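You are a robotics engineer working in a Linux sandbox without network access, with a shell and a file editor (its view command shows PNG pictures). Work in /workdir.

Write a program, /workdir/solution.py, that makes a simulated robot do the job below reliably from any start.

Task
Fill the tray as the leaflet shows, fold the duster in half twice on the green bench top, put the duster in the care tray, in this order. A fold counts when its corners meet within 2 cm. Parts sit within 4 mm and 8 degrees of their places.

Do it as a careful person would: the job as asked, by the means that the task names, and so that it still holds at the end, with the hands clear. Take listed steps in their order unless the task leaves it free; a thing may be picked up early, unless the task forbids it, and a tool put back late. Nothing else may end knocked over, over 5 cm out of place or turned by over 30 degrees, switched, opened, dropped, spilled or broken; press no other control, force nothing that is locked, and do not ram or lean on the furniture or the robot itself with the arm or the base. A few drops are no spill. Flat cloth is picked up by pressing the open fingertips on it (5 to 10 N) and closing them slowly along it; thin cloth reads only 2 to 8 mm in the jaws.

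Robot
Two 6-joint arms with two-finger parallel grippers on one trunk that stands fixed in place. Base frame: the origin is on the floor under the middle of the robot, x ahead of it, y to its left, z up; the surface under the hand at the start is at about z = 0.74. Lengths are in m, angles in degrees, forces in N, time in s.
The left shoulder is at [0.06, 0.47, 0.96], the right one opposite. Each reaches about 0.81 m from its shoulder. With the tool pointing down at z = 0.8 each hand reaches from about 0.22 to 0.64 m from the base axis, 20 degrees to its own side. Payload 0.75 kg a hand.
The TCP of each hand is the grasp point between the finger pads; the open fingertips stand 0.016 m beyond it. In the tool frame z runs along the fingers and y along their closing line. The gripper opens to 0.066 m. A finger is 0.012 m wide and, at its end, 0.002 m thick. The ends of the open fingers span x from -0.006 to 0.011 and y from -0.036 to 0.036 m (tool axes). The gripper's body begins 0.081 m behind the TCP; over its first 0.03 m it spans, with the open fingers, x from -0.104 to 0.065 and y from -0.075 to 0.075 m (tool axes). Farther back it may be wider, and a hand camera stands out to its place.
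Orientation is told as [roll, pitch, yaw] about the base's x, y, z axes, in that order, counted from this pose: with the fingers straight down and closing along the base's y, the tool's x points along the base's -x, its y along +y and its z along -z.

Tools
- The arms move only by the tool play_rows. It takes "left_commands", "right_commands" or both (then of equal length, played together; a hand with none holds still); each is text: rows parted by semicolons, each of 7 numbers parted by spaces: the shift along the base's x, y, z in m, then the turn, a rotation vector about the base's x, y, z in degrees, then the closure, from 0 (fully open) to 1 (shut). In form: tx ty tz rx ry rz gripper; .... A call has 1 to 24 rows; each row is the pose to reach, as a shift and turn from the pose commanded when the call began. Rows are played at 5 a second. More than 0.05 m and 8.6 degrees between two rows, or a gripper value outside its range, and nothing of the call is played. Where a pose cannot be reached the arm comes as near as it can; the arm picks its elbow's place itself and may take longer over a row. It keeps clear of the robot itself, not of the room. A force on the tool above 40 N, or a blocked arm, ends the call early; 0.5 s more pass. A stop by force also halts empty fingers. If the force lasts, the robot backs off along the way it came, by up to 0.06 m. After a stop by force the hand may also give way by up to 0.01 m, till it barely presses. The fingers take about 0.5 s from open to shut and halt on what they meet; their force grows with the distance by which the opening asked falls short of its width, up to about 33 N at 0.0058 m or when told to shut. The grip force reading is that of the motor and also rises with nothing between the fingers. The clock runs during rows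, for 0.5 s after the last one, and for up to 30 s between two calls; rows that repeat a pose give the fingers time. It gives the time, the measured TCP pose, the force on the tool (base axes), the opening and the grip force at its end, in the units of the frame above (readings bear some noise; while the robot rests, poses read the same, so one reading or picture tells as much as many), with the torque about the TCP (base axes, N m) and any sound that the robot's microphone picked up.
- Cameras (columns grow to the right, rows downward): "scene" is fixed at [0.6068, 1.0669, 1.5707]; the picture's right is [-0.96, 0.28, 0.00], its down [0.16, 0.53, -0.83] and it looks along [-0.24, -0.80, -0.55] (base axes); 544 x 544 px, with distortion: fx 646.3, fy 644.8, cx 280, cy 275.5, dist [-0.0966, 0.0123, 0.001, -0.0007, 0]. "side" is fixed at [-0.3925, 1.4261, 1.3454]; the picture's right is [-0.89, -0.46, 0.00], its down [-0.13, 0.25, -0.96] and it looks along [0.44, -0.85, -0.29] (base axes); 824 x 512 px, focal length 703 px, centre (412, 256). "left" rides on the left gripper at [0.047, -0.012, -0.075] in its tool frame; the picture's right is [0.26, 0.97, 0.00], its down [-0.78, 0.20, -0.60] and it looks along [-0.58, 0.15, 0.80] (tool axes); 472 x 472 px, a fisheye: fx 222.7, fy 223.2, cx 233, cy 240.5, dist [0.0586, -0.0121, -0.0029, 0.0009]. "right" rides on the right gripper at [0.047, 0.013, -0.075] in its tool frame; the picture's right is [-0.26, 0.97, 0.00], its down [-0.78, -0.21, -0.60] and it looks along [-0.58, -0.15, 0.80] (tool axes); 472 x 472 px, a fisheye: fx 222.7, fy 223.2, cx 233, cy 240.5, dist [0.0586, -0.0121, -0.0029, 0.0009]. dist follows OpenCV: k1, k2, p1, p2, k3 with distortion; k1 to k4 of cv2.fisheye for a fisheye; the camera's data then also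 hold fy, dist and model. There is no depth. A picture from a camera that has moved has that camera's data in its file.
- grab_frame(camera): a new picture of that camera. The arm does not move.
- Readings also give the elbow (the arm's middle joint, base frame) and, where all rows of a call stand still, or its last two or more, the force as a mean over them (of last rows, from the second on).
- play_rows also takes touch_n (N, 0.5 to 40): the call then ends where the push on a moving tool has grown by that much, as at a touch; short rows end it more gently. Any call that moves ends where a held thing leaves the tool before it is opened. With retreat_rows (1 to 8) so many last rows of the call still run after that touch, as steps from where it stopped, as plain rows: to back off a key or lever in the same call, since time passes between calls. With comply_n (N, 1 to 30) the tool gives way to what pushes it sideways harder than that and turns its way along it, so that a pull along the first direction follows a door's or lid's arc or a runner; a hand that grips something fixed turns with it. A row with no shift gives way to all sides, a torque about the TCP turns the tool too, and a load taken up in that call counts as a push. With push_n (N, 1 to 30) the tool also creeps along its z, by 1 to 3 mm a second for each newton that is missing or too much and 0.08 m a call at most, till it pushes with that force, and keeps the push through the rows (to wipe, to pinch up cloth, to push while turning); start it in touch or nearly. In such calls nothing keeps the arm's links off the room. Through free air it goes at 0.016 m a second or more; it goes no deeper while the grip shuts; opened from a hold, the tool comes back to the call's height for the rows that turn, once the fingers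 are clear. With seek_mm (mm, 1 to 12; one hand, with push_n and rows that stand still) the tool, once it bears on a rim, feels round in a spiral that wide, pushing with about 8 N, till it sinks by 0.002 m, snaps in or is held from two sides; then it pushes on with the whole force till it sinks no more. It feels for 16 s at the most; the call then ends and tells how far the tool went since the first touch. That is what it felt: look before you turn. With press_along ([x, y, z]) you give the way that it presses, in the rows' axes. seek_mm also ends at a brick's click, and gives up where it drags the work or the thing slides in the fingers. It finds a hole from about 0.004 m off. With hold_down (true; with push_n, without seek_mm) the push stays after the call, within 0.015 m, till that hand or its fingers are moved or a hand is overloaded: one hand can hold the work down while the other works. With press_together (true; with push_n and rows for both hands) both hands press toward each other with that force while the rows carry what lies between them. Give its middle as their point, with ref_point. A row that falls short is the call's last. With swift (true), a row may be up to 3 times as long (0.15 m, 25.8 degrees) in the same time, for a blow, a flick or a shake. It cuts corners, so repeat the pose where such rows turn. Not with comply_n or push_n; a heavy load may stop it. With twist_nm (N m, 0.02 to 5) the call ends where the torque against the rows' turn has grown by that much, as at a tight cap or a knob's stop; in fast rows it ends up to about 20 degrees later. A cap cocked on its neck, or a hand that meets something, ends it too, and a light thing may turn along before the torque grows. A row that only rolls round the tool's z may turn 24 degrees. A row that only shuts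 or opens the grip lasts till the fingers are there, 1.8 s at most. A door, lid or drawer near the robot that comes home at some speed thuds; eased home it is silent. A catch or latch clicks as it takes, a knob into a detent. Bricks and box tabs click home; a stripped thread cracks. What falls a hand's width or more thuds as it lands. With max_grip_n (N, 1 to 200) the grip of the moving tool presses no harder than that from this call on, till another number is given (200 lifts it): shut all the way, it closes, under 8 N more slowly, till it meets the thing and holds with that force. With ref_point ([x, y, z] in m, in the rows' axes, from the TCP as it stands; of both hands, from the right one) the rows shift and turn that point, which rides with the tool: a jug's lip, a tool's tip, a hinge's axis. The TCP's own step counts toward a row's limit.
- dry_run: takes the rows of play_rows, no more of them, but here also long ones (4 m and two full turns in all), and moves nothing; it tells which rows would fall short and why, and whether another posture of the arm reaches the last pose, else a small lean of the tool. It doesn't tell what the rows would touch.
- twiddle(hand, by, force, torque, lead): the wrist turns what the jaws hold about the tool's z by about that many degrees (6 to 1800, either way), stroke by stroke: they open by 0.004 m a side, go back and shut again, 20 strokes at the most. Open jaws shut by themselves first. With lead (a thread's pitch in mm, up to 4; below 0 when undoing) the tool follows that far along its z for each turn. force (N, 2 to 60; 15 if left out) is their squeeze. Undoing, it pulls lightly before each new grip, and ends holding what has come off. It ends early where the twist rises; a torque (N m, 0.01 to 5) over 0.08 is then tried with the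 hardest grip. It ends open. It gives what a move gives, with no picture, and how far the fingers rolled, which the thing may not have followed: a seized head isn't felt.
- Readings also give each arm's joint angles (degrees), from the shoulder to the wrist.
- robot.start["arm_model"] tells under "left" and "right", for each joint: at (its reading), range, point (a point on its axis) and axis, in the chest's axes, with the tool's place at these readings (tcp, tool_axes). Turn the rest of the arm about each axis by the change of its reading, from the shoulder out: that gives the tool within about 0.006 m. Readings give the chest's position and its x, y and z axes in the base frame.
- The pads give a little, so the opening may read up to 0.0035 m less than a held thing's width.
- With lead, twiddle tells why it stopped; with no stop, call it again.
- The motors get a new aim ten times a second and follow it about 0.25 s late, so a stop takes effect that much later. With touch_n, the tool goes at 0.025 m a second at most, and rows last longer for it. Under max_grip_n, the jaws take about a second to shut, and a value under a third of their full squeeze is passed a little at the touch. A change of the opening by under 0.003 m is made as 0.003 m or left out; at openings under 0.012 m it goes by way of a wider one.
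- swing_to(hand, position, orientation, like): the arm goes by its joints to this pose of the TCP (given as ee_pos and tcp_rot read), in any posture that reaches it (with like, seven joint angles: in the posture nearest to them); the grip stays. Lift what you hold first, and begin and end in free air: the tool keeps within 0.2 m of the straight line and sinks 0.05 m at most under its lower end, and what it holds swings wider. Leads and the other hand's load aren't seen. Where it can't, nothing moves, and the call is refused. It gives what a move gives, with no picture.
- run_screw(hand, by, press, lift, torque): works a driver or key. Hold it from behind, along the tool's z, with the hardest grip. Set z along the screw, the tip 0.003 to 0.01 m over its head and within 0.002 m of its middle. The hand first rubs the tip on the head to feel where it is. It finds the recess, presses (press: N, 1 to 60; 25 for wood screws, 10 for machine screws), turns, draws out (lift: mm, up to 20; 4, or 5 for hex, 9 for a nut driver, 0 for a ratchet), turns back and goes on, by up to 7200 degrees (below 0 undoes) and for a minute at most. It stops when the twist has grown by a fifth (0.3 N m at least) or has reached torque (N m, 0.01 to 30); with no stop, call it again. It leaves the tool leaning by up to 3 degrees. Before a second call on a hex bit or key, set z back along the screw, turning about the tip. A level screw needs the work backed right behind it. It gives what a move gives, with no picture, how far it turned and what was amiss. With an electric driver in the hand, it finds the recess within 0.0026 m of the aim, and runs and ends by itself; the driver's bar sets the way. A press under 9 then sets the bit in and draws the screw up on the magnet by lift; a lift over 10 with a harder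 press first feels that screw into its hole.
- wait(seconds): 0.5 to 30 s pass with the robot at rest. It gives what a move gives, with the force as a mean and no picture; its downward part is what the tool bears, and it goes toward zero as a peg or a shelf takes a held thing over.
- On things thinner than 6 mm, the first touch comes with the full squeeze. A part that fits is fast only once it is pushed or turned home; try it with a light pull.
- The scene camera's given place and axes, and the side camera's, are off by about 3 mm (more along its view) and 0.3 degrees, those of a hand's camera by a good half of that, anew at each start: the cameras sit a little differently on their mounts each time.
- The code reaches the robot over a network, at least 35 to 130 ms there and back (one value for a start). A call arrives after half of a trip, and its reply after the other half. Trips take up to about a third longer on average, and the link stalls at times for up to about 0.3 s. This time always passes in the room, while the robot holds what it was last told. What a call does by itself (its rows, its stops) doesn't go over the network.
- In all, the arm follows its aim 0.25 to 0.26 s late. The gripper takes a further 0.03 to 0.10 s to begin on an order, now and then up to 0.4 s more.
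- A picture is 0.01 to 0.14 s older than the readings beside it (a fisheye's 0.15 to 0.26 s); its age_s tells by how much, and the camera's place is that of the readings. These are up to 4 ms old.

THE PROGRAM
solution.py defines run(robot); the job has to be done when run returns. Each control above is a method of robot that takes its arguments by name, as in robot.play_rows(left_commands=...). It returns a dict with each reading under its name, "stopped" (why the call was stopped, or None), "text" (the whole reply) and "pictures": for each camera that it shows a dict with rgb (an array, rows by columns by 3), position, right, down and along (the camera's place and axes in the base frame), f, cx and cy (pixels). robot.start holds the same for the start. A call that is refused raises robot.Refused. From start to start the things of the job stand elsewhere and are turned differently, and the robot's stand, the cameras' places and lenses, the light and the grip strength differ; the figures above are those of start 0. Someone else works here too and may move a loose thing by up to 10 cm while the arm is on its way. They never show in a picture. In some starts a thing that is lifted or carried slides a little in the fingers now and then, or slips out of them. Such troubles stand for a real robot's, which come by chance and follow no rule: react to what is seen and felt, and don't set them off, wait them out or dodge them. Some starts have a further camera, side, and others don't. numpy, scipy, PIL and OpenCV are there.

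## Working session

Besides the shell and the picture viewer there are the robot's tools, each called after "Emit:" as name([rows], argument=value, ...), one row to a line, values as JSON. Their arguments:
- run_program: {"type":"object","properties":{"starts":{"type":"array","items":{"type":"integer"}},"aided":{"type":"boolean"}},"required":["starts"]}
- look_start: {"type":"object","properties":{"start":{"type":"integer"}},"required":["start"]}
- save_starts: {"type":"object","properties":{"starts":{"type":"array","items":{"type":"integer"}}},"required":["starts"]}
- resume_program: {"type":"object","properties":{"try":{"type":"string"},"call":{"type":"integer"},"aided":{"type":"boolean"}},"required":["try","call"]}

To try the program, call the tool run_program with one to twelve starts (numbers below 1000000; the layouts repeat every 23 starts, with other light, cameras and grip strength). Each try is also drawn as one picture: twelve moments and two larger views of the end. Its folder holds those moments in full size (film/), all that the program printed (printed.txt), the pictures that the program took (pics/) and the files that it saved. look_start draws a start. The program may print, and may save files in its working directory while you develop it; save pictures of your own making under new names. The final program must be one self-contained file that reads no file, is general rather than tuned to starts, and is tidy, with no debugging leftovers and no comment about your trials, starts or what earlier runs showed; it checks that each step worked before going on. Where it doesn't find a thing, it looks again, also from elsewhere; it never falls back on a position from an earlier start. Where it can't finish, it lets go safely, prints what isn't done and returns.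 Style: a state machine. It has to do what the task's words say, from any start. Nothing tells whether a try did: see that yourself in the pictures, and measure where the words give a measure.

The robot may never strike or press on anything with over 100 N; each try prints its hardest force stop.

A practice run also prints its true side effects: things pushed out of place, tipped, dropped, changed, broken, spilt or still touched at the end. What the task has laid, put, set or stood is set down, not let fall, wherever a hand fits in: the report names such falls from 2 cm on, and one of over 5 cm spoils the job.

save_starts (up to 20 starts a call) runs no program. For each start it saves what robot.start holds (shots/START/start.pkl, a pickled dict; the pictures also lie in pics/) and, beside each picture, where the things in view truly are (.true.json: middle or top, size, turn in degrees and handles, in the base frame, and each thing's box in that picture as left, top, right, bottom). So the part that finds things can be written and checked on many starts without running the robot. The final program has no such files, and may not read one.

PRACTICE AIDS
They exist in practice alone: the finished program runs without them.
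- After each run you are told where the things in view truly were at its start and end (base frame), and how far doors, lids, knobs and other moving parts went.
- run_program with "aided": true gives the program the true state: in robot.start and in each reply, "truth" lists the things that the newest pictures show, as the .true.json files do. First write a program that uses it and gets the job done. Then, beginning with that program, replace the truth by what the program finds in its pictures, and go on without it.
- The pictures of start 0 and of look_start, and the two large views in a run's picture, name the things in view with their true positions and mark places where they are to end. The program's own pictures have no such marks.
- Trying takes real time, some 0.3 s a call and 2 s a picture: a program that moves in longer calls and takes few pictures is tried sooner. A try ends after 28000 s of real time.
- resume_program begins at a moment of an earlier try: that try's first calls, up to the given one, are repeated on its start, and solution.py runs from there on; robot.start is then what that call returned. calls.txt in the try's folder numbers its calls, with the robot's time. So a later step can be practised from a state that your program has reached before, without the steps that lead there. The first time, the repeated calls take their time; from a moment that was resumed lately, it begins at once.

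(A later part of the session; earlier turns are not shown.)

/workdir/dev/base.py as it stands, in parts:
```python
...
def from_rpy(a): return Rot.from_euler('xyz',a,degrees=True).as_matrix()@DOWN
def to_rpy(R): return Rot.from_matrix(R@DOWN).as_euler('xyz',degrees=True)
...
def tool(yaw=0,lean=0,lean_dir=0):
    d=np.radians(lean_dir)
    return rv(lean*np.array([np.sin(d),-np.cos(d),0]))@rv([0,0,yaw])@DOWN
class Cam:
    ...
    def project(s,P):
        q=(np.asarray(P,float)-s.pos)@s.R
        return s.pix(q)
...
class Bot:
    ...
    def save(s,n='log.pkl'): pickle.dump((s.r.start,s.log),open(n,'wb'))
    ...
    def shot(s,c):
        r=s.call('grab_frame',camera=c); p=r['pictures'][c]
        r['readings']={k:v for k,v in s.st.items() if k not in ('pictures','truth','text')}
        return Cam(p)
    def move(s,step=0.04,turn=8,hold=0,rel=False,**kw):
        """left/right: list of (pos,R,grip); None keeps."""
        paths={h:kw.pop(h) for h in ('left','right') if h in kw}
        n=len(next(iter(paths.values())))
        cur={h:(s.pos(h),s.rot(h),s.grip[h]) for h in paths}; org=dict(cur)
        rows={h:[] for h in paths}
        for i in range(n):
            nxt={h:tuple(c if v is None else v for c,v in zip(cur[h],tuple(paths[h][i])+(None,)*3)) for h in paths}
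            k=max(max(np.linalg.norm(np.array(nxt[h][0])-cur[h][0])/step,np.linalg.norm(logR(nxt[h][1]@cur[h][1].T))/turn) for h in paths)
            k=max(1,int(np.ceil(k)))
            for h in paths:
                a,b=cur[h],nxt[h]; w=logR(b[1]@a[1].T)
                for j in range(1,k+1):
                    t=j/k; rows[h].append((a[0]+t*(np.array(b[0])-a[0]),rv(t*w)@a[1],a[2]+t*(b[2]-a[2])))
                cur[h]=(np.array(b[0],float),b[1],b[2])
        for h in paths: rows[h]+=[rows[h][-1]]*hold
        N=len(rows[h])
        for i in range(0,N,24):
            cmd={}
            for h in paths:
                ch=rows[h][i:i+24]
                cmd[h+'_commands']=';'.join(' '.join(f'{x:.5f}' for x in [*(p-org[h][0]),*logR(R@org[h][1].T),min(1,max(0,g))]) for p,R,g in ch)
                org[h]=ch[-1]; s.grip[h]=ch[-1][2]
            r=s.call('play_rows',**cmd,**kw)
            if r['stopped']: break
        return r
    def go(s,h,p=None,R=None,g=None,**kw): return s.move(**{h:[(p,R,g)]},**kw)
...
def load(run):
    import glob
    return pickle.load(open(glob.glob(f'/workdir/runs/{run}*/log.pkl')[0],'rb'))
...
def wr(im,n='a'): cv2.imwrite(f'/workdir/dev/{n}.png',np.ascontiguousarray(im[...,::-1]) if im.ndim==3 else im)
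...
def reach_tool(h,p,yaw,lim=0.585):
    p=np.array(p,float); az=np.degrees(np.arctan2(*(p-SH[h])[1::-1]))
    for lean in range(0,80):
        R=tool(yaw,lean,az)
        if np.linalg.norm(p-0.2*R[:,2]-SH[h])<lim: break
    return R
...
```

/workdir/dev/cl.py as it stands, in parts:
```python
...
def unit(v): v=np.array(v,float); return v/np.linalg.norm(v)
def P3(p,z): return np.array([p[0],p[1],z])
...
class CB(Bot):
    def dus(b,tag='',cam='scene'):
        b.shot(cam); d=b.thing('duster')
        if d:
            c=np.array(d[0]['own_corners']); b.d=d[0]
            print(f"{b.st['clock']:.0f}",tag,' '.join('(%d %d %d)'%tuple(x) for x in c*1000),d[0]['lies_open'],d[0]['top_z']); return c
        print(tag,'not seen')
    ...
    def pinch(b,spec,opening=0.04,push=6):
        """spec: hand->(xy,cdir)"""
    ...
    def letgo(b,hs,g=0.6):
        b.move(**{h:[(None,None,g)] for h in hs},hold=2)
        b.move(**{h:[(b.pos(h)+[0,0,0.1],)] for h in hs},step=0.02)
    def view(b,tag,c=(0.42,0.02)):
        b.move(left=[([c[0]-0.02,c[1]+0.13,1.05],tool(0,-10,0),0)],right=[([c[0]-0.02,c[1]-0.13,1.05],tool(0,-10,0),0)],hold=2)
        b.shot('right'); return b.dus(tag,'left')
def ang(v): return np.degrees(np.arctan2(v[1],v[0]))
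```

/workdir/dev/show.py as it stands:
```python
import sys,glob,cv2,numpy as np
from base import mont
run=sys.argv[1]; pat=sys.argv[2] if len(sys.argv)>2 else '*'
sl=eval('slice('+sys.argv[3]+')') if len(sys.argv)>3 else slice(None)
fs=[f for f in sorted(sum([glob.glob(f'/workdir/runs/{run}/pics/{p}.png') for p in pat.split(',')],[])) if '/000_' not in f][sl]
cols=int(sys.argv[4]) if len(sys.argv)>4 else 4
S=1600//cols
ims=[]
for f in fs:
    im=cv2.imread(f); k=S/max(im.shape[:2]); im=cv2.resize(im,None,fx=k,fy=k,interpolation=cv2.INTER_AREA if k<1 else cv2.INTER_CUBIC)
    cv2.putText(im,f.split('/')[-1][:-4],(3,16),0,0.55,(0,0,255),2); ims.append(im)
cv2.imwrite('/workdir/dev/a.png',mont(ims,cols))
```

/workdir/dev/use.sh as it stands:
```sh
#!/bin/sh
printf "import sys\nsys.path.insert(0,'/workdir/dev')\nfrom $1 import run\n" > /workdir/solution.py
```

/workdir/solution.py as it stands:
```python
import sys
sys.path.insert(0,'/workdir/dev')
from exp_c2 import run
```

View /workdir/dev/a.png

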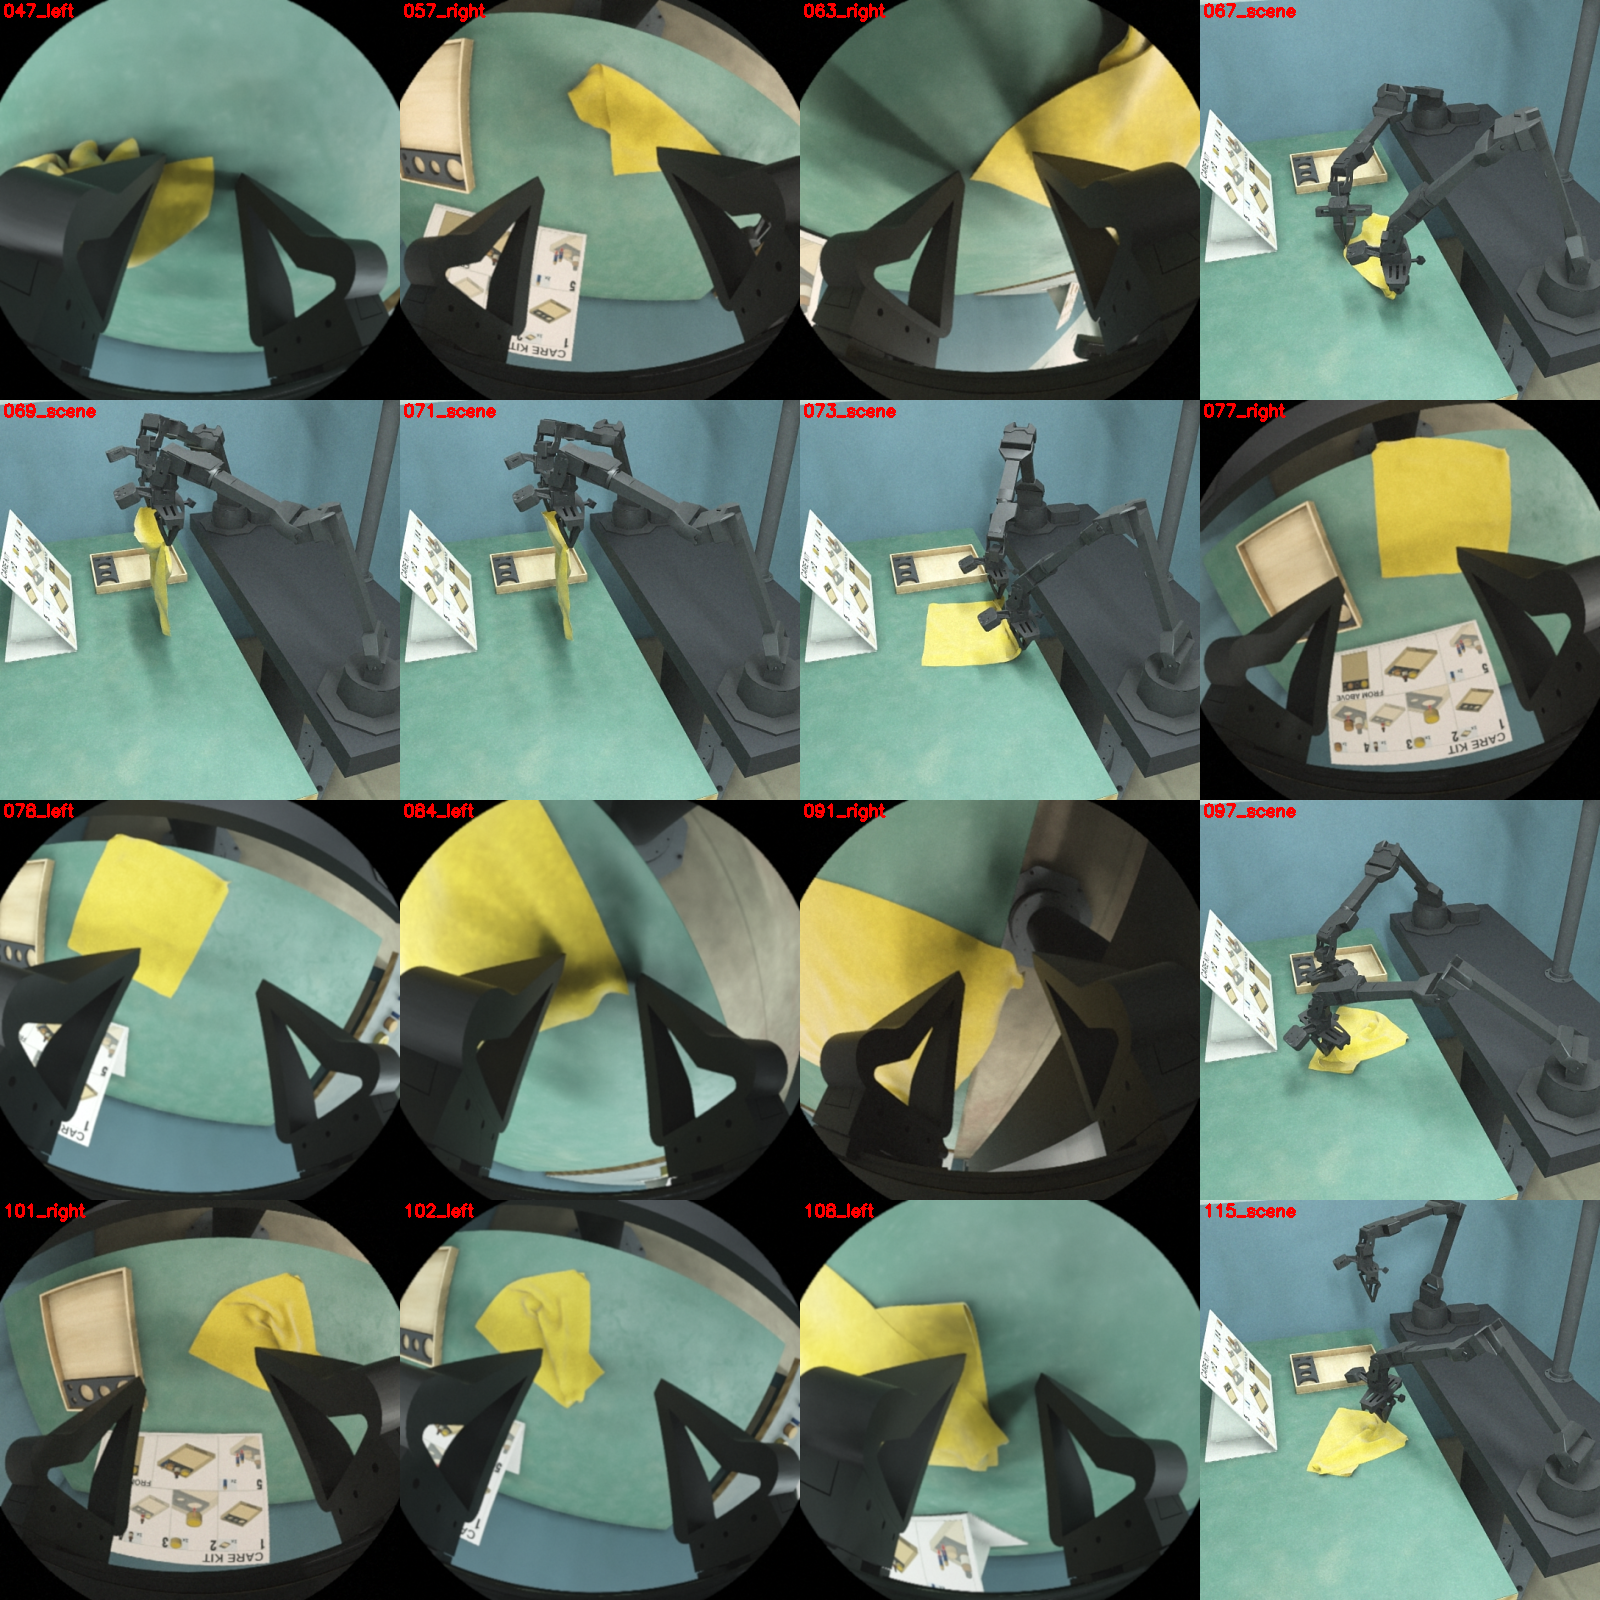

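```bash
cd /workdir/dev; python3 - <<'E'
from base import *
st,log=load('007_start14')
for i,(n,k,r) in list(enumerate(log))[36:48]:
    if n=='play_rows':
        print(i,r['clock'],r['stopped'],r['left_ee_pos'],r['left_tcp_rot'],r['left_joint angles'],r['left_ft_force'],r['right_ee_pos'],{a:(len(v.split(';')),v.split(';')[-1]) if isinstance(v,str) else v for a,v in k.items()})
keys=set()
for run in ('007_start0','007_start3','007_start14'):
    st,log=load(run)
    for n,k,r in log: keys|=set(r)
print(keys)
E
python3 show.py 007_start3 '*' 0,8
```

```text
36 78.0 None [0.5059, 0.2708, 0.7579] [0.1, -1.0, -24.3] [24.1, 42.7, 0.0, 84.8, -0.1, 51.6, -0.2] [-0.8, -0.2, 7.1] [0.2999, -0.4016, 1.0053] {'left_commands': (9, '0.00000 0.00000 0.00000 0.00000 0.00000 0.00000 1.00000'), 'push_n': 6}
37 78.9 None [0.501, 0.2732, 0.7626] [0.1, 0.6, -24.3] [24.1, 42.1, 0.0, 84.8, -0.1, 53.6, -0.2] [2.2, 0.2, -1.2] [0.2999, -0.4016, 1.0053] {'left_commands': (2, '0.00000 0.00000 0.01800 0.00000 0.00000 0.00000 1.00000')}
38 83.7 None [0.4265, 0.0948, 1.2072] [-0.1, -30.4, -44.5] [45.9, 23.8, 0.0, 31.9, -0.6, 94.0, 1.1] [-1.6, 3.4, -2.5] [0.2999, -0.4016, 1.0053] {'left_commands': (21, '-0.08100 -0.17320 0.43740 -17.57233 -25.25195 -20.22917 1.00000')}
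39 85.4 None [0.3996, -0.0537, 1.1511] [-7.7, -38.8, -42.6] [57.6, 42.9, 0.0, 13.5, -1.9, 84.3, 11.8] [0.1, 1.1, 0.2] [0.2999, -0.4016, 1.0053] {'left_commands': (24, '-0.02650 0.14187 -0.40720 17.13951 25.31429 20.69204 1.00000')}
40 86.8 None [0.4036, -0.0132, 1.1137] [-7.5, -38.1, -39.5] [55.4, 23.4, 0.0, 55.4, -2.7, 62.6, 13.7] [2.2, -4.2, 0.7] [0.2999, -0.4016, 1.0053] {'left_commands': (3, '0.00000 0.04333 -0.02500 0.00000 0.00000 3.33333 1.00000')}
41 89.3 None [0.4113, -0.0066, 1.1153] [-7.4, -38.2, -38.5] [54.5, 23.2, 0.0, 55.5, -2.9, 62.6, 13.7] [2.3, 0.3, 0.0] [0.3786, -0.0622, 0.9954] {'right_commands': (12, '0.08010 0.38160 -0.00530 -0.63233 -0.37762 30.20081 0.00000')}
43 90.5 None [0.4116, -0.0061, 1.115] [-7.3, -38.2, -38.5] [54.4, 23.2, 0.0, 55.6, -2.9, 62.6, 13.7] [1.3, 1.1, -0.9] [0.3785, -0.0618, 0.9948] {'right_commands': (7, '0.05248 0.05123 -0.15940 0.27740 -1.07157 -22.17194 0.39394')}
44 91.3 None [0.4117, -0.0063, 1.115] [-7.3, -38.2, -38.5] [54.4, 23.2, 0.0, 55.6, -2.9, 62.6, 13.7] [2.9, 0.9, -0.6] [0.3786, -0.0617, 0.9947] {'right_commands': (8, '0.05258 0.05083 -0.20880 0.27835 -1.07139 -22.27193 0.39394')}
45 92.0 None [0.4119, -0.006, 1.115] [-7.3, -38.2, -38.5] [54.4, 23.2, 0.0, 55.6, -2.9, 62.6, 13.7] [2.8, 1.6, -2.1] [0.3794, -0.0612, 0.9941] {'right_commands': (24, '0.05248 0.05073 -0.22670 0.27835 -1.07139 -22.27193 0.39394')}
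46 93.0 None [0.4119, -0.0058, 1.115] [-7.3, -38.2, -38.5] [54.4, 23.1, 0.0, 55.6, -2.9, 62.6, 13.7] [2.7, 0.8, -0.3] [0.3795, -0.0611, 0.9941] {'right_commands': (2, '0.00000 0.00000 0.00000 0.00000 0.00000 0.00000 0.39394')}
47 93.7 None [0.4119, -0.0058, 1.115] [-7.3, -38.2, -38.5] [54.4, 23.1, 0.0, 55.6, -2.9, 62.6, 13.7] [2.2, 0.4, -1.3] [0.3795, -0.061, 0.9941] {'right_commands': (24, '0.02251 0.02188 -0.11481 0.12146 -0.46751 -9.71866 0.39394'), 'touch_n': 4}
{'left_joint angles', 'left_elbow', 'stopped in row 4 (left hand)', 'right_ft_force', 'left_tcp_rot', 'left_ft_force', "right joints allow a turn about the tool's z of", 'stopped', 'truth', 'left_torque', 'left_mean force', 'left_gripper_width', 'stopped in row 4 (right hand)', 'right_joint angles', 'right_elbow', 'stopped in row 1 (left hand)', 'stopped in row 3 (right hand)', "left joints allow a turn about the tool's z of", 'right_tcp_rot', 'right_mean force', 'left hand out of reach, approached as far as the arm can', 'stops so far', 'taken', 'clock', 'text', 'right_gripper_force', 'chest position', 'left_gripper_force', 'stopped in row 7 (right hand)', 'right_gripper_width', 'right_torque', 'right hand out of reach, approached as far as the arm can', 'stopped in row 5 (left hand)', 'chest axes', 'stopped in row 7 (left hand)', 'right_ee_pos', 'left_ee_pos', 'readings', 'pictures'}
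```

View /workdir/dev/a.png

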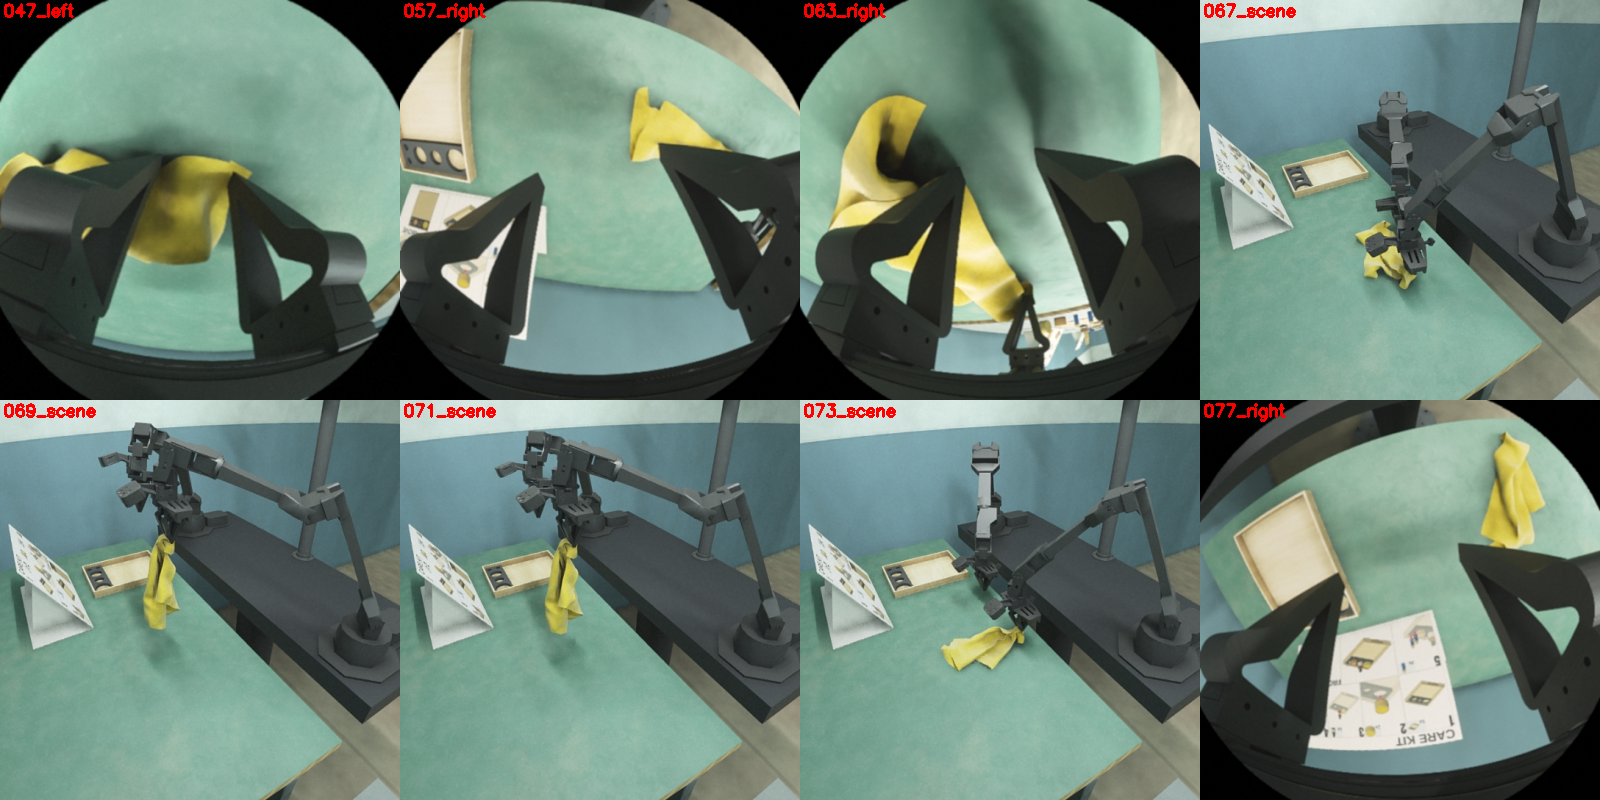

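```bash
cd /workdir/dev; python3 - <<'E'
from base import *
for run in ('007_start0','007_start3','007_start14'):
    st,log=load(run)
    for i,(n,k,r) in enumerate(log):
        for kk in r:
            if 'out of reach' in kk or 'stops so' in kk and i%20==0: print(run,i,kk[:12],str(r[kk])[:260])
E
```

```text
007_start0 70 right hand o row 2 (row 2: the arm would meet the robot's body; short by 0.011 m and 0.0 degrees)
007_start0 71 right hand o row 1 (row 1: the arm would meet the robot's body; short by 0.004 m and 0.0 degrees)
007_start0 73 right hand o row 1 (row 1: the arm would meet the robot's body; short by 0.0 m and 0.0 degrees)
007_start0 80 right hand o row 15 (row 15: joint 5 at its end (1 is at the shoulder); short by 0.011 m and 6.0 degrees)
007_start3 78 left hand ou row 1 (row 1: the arm would meet the other arm; short by 0.013 m and 1.0 degrees)
007_start3 78 right hand o row 1 (row 1: the arm would meet the other arm; short by 0.013 m and 4.0 degrees)
007_start3 81 left hand ou row 2 (row 2: the arm would meet the other arm; short by 0.01 m and 8.0 degrees)
007_start3 82 left hand ou row 1 (row 1: the arm would meet the other arm; short by 0.012 m and 8.0 degrees)
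007_start3 83 left hand ou row 1 (row 1: the arm would meet the other arm; short by 0.009 m and 5.0 degrees)
007_start3 84 left hand ou row 1 (row 1: the arm would meet the other arm; short by 0.004 m and 2.0 degrees)
007_start3 85 left hand ou row 1 (row 1: the arm would meet the other arm; short by 0.005 m and 2.0 degrees)
007_start3 87 left hand ou row 5 (row 5: the arm would meet the robot's body; short by 0.0 m and 0.0 degrees)
007_start3 89 right hand o row 1 (row 1: the arm would meet the other arm; short by 0.034 m and 5.0 degrees)
007_start3 90 left hand ou row 1 (row 1: the arm would meet the other arm; short by 0.013 m and 8.0 degrees)
007_start3 93 left hand ou row 1 (row 1: the arm would meet the other arm; short by 0.02 m and 0.0 degrees)
007_start3 94 left hand ou row 1 (row 1: the arm would meet the other arm; short by 0.011 m and 1.0 degrees)
007_start3 94 right hand o row 1 (row 1: the arm would meet the other arm; short by 0.014 m and 4.0 degrees)
007_start14 39 left hand ou row 6 (row 6: the arm is stretched; short by 0.008 m and 0.0 degrees)
007_start14 41 right hand o row 10 (row 10: the arm would meet the other arm; short by 0.039 m and 3.0 degrees)
007_start14 43 right hand o row 2 (row 2: the arm would meet the other arm; short by 0.032 m and 4.0 degrees)
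007_start14 44 right hand o row 1 (row 1: the arm would meet the other arm; short by 0.037 m and 4.0 degrees)
007_start14 45 right hand o row 1 (row 1: the arm would meet the other arm; short by 0.009 m and 1.0 degrees)
007_start14 47 right hand o row 1 (row 1: the arm would meet the other arm; short by 0.003 m and 0.0 degrees)
007_start14 48 right hand o row 1 (row 1: the arm would meet the other arm; short by 0.004 m and 0.0 degrees)
007_start14 49 right hand o row 1 (row 1: the arm would meet the other arm; short by 0.004 m and 0.0 degrees)
007_start14 75 right hand o row 5 (row 5: joint 2 at its end (1 is at the shoulder); short by 0.0 m and 0.0 degrees)
007_start14 81 right hand o row 9 (row 9: the arm is stretched; short by 0.004 m and 1.0 degrees)
```

```bash
cd /workdir/dev; grep -n "11[5-8]\.. s" ../runs/007_start0/calls.txt; python3 - <<'E'
import re
s=open('base.py').read()
s=s.replace("            if r['stopped']: break\n","            short=[k+': '+str(v) for k,v in r.items() if 'out of reach' in k]\n            if short: print('   SHORT',short[0][:6],short[0][60:170])\n            if r['stopped'] or short: break\n")
open('base.py','w').write(s)
E
cat > exp_c3.py <<'E'
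from cl import *
def run(robot):
  b=CB(robot)
  try:
    y=0.0;W=0.122
    def both(x,z,w=W,lean=0): return dict(left=([x,y+w,z],reach_tool('left',[x,y+w,z],0)),right=([x,y-w,z],reach_tool('right',[x,y-w,z],0)))
    def path(L,**k): 
        L=[both(*a) for a in L]; return b.move(left=[a['left'] for a in L],right=[a['right'] for a in L],**k)
    path([(0.25,1.08)],hold=6); path([(0.25,1.08)],hold=2)
    path([(0.25,1.04),(0.32,0.93),(0.42,0.83),(0.56,0.775)],step=0.03,hold=2); b.dus('laid')
    b.letgo(('left','right')); c=b.view('flat')
    far=np.argsort(-c[:,0])[:2]; far=far[np.argsort(-c[far,1])]; near=np.argsort(c[:,0])[:2]; near=near[np.argsort(-c[near,1])]
    m=c.mean(0); spec={};tg={}
    for h,i,j in zip(('left','right'),near,far):
        u=unit((m-c[i])[:2]); spec[h]=(c[i,:2]+0.021*u,90); tg[h]=c[j,:2]+0.021*unit((m-c[j])[:2])
    T=b.pinch(spec)
    W={h:[] for h in T}
    for t in np.linspace(0,1,13)[1:]:
        for h in T:
            p=P3(T[h][0][:2]*(1-t)+tg[h]*t,0.77+0.10*np.sin(np.pi*t)); yaw=to_rpy(T[h][1])[2]
            W[h].append((p,reach_tool(h,p,yaw)))
    b.move(**W,step=0.02,hold=2); b.dus('fold1 held'); b.shot('left')
    b.letgo(('left','right')); c=b.view('fold1')
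    A=(c[near[0]]+c[far[0]])[:2]/2; B=(c[near[1]]+c[far[1]])[:2]/2; u=unit(B-A); v=np.array([u[1],-u[0]]); v*=-np.sign(v[0])
    p=B-0.02*u+0.07*v; q=A+0.02*u+0.07*v
    b.go('left',[0.3,0.45,1.0],tool(0))
    T=b.pinch({'right':(p,ang(u))}); yaw=to_rpy(T['right'][1])[2]
    W=[]
    for t in np.linspace(0,1,13)[1:]:
        x=P3(p*(1-t)+q*t,0.772+0.10*np.sin(np.pi*t)); W.append((x,reach_tool('right',x,yaw)))
    b.move(right=W,step=0.02,hold=2); b.dus('fold2 held'); b.shot('right')
    b.letgo(('right',)); c=b.view('fold2')
  finally: b.save()
E
./use.sh exp_c3; python3 mock.py exp_c3 | tail -1
```

```text
52:52 115.5 s play_rows
53:53 115.5 s grab_frame
54:54 117.3 s play_rows
55:55 117.3 s grab_frame
66 fold2 (561 305 745) (565 200 741) (689 135 741) (544 220 779) 0.2 0.805
```

Emit:
resume_program(try="runs/007_start0", call=54, aided=true)

```text
start 0: the program ran to its end; ended at 206 s after 49 calls; force stops 0; side effects: none; picture: runs/008_start0/film.png
truly, at the start (base frame, m): wax tin middle [0.338, 0.373, 0.755], turned -179.0 degrees; oil bottle middle [0.436, 0.051, 0.782], turned -117.0 degrees; cork sanding block middle [0.385, 0.289, 0.757], turned -34.0 degrees; filler stick middle [0.327, 0.159, 0.766], turned 64.0 degrees; filler stick middle [0.399, 0.103, 0.766], turned 143.0 degrees; duster middle [0.587, 0.19, 0.762], its own corners [[0.561, 0.305, 0.745], [0.565, 0.2, 0.741], [0.689, 0.135, 0.741], [0.544, 0.22, 0.779]], 20% lying open; green bench top top [0.608, -0.05, 0.74], turned -90.0 degrees; care tray top [0.391, -0.375, 0.744], turned -90.0 degrees; care tray middle [0.428, -0.375, 0.755], turned -90.0 degrees; leaflet middle [0.753, -0.193, 0.873], turned -91.0 degrees
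truly, at the end (base frame, m): wax tin middle [0.5, 0.797, 0.755], turned -163.0 degrees; oil bottle middle [0.305, 0.807, 0.782], turned -66.0 degrees; cork sanding block middle [0.437, 0.8, 0.757], turned -8.0 degrees; filler stick middle [0.347, 0.798, 0.766], turned 108.0 degrees; filler stick middle [0.402, 0.801, 0.766], turned -168.0 degrees; duster middle [0.539, 0.093, 0.749], its own corners [[0.603, 0.12, 0.741], [0.565, 0.146, 0.747], [0.558, 0.114, 0.771], [0.579, 0.079, 0.755]], 20% lying open; green bench top top [0.608, -0.05, 0.74], turned -90.0 degrees; care tray top [0.391, -0.375, 0.744], turned -90.0 degrees; care tray middle [0.428, -0.375, 0.755], turned -90.0 degrees; leaflet middle [0.753, -0.193, 0.873], turned -91.0 degrees
truly, parts that move: sample box lid flap turns from 90 (shut) to 0 (open) degrees: 0 at the start, 0 to 0 on the way, 0 at the end; sample box right lid wing turns from 90 (shut) to 0 (open) degrees: 0 at the start, 0 to 0 on the way, 0 at the end; sample box lid turns from 90 (shut) to 0 (open) degrees: 0 at the start, 0 to 0 on the way, 0 at the end
126 laid (545 124 772) (315 155 744) (289 -134 746) (558 -120 762) 0.89 0.774
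131 flat (588 138 761) (315 155 745) (289 -134 746) (572 -135 747) 0.96 0.761
   pinched l [0.3319 0.1353 0.7545] [-1.1  1.9  7.2] 0.0018 
   pinched r [ 0.3086 -0.1133  0.7574] [-0.3 -0.9  6.9] 0.0016 
170 fold1 held (604 125 751) (571 126 769) (540 -117 775) (545 -145 749) 0.42 0.775
175 fold1 (604 124 750) (558 145 752) (512 -131 743) (544 -146 750) 0.42 0.763
   pinched r [ 0.4664 -0.1043  0.7578] [0.3 0.5 7.1] 0.0046 
200 fold2 held (602 122 746) (564 146 750) (553 102 786) (573 77 753) 0.19 0.79
   SHORT right  ow 9 (row 9: joint 5 at its end (1 is at the shoulder); short by 0.012 m and 2.0 degrees)
206 fold2 (603 120 741) (565 146 747) (558 114 771) (579 79 755) 0.2 0.776
```

```bash
cd /workdir/dev; python3 show.py '008*' '*' 0,16
```

```text
(no output)
```

View /workdir/dev/a.png

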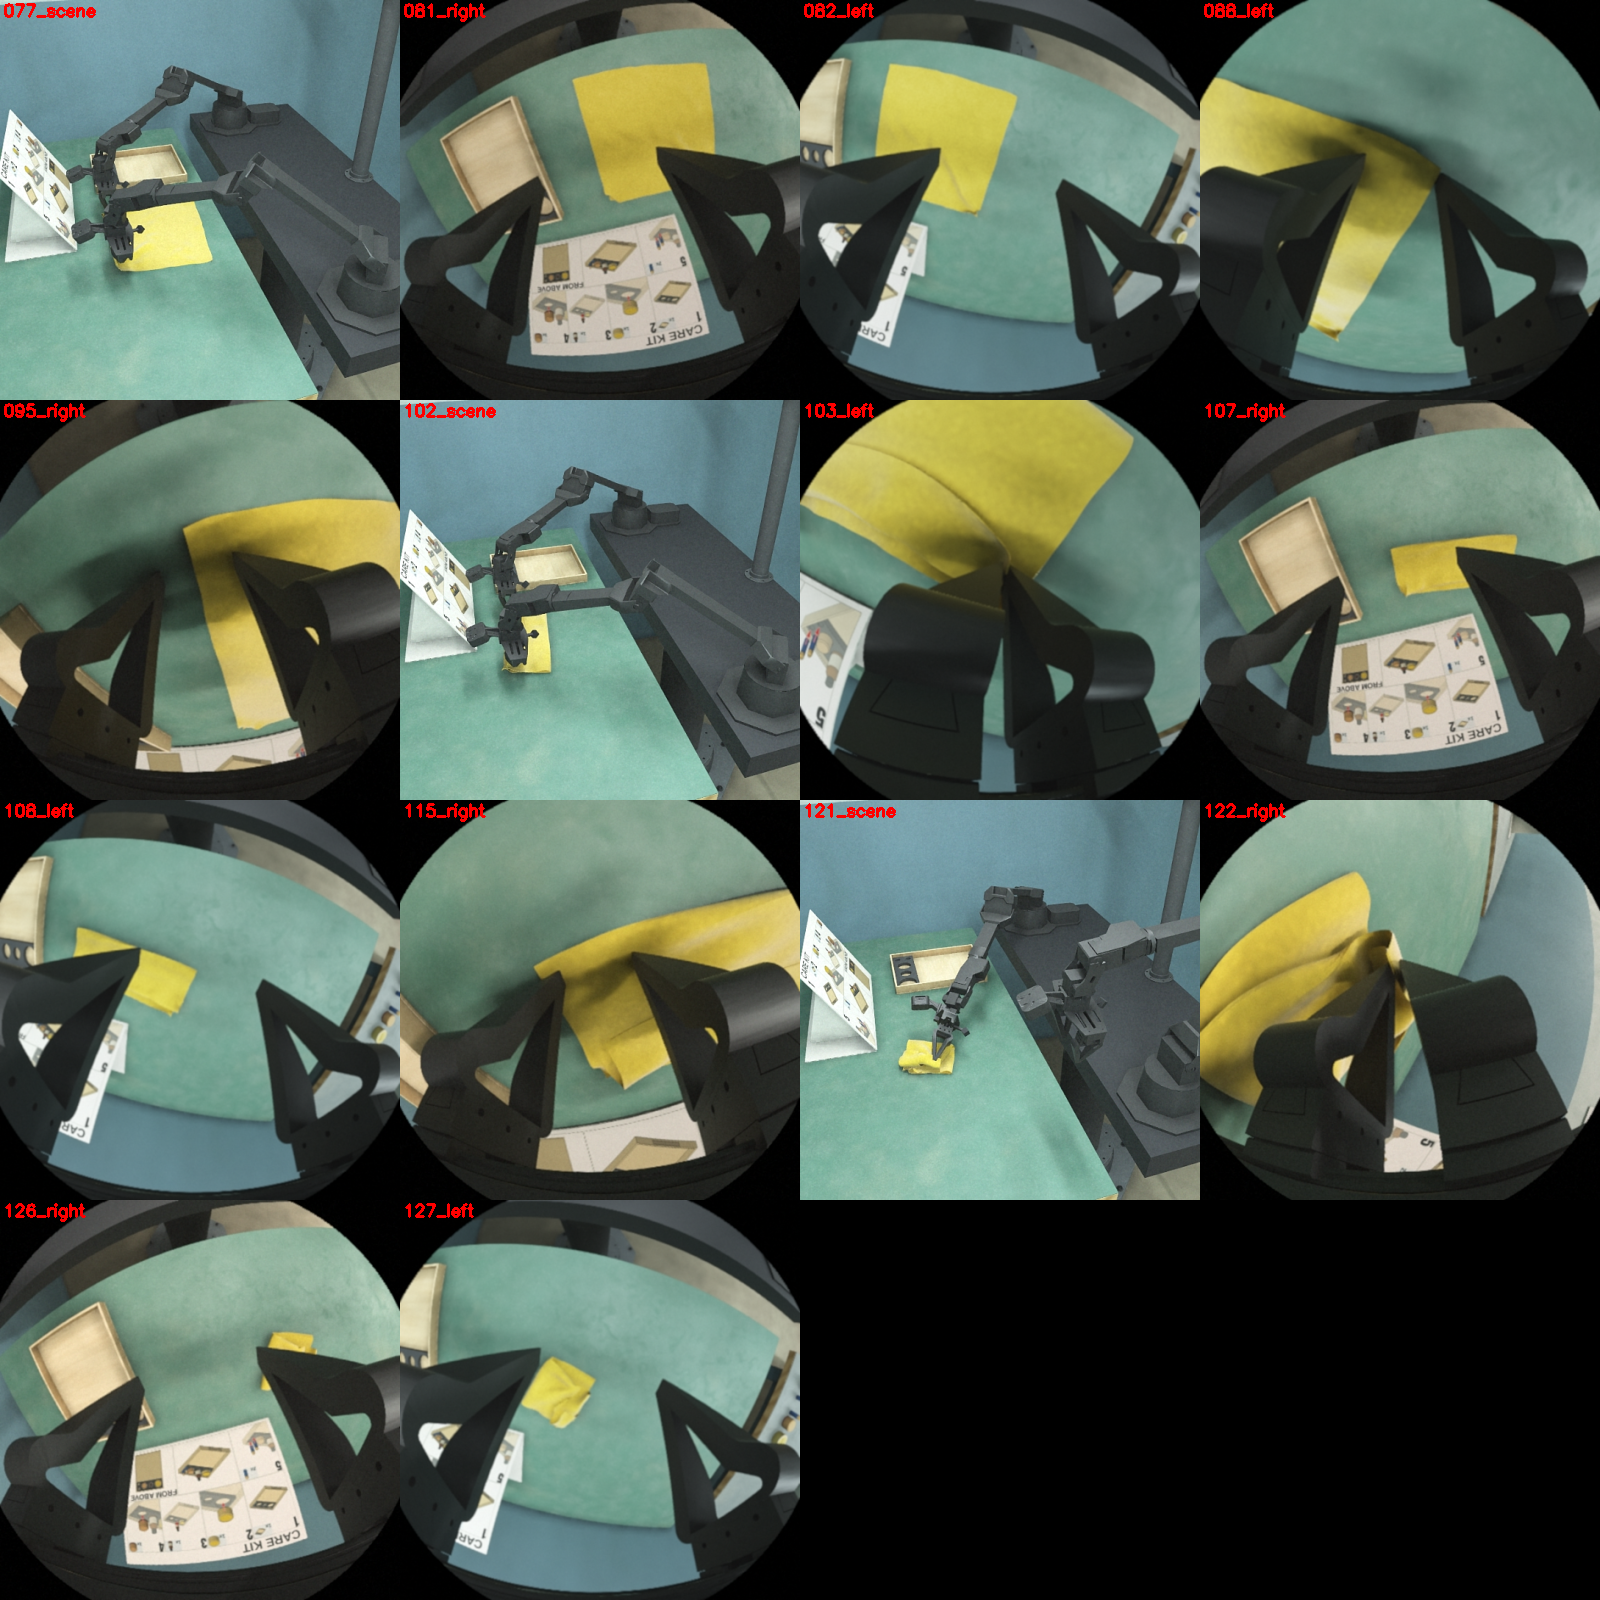

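```bash
cd /workdir/dev; python3 - <<'E'
from base import *
out=[]
for h in ('left','right'):
    M=[];ims=[]
    for s in range(40):
        st=pickle.load(open(f'../shots/{s}/start.pkl','rb'))
        im=st['pictures'][h]['rgb']; ims.append(im.max(2))
        M.append(im.max(2)<75)
    M=np.array(M); f=M.mean(0); print(h,np.percentile([np.percentile(i[f>0.99],90) for i in ims],[0,50,100]))
    c=Cam(st['pictures'][h]); R=from_rpy(st[h+'_tcp_rot']); p=np.array(st[h+'_ee_pos'])
    v=cv2.resize(np.dstack([f*255]*3).astype(np.uint8),None,fx=2,fy=2,interpolation=cv2.INTER_NEAREST)
    for x in(-0.006,0.011,0):
        for y in(-0.033,0.033):
            for z in (0.016,0):
                u=c.project(p+R@[x,y,z]); cv2.circle(v,tuple(np.int32(u*2+0.5)),2,(255,0,0) if z else (0,160,0),-1)
    out.append(v[200:,:800] if h=='left' else v[200:,144:])
wr(np.hstack(out))
E
```

```text
left [35. 47. 55.]
right [37.  46.5 62. ]
```

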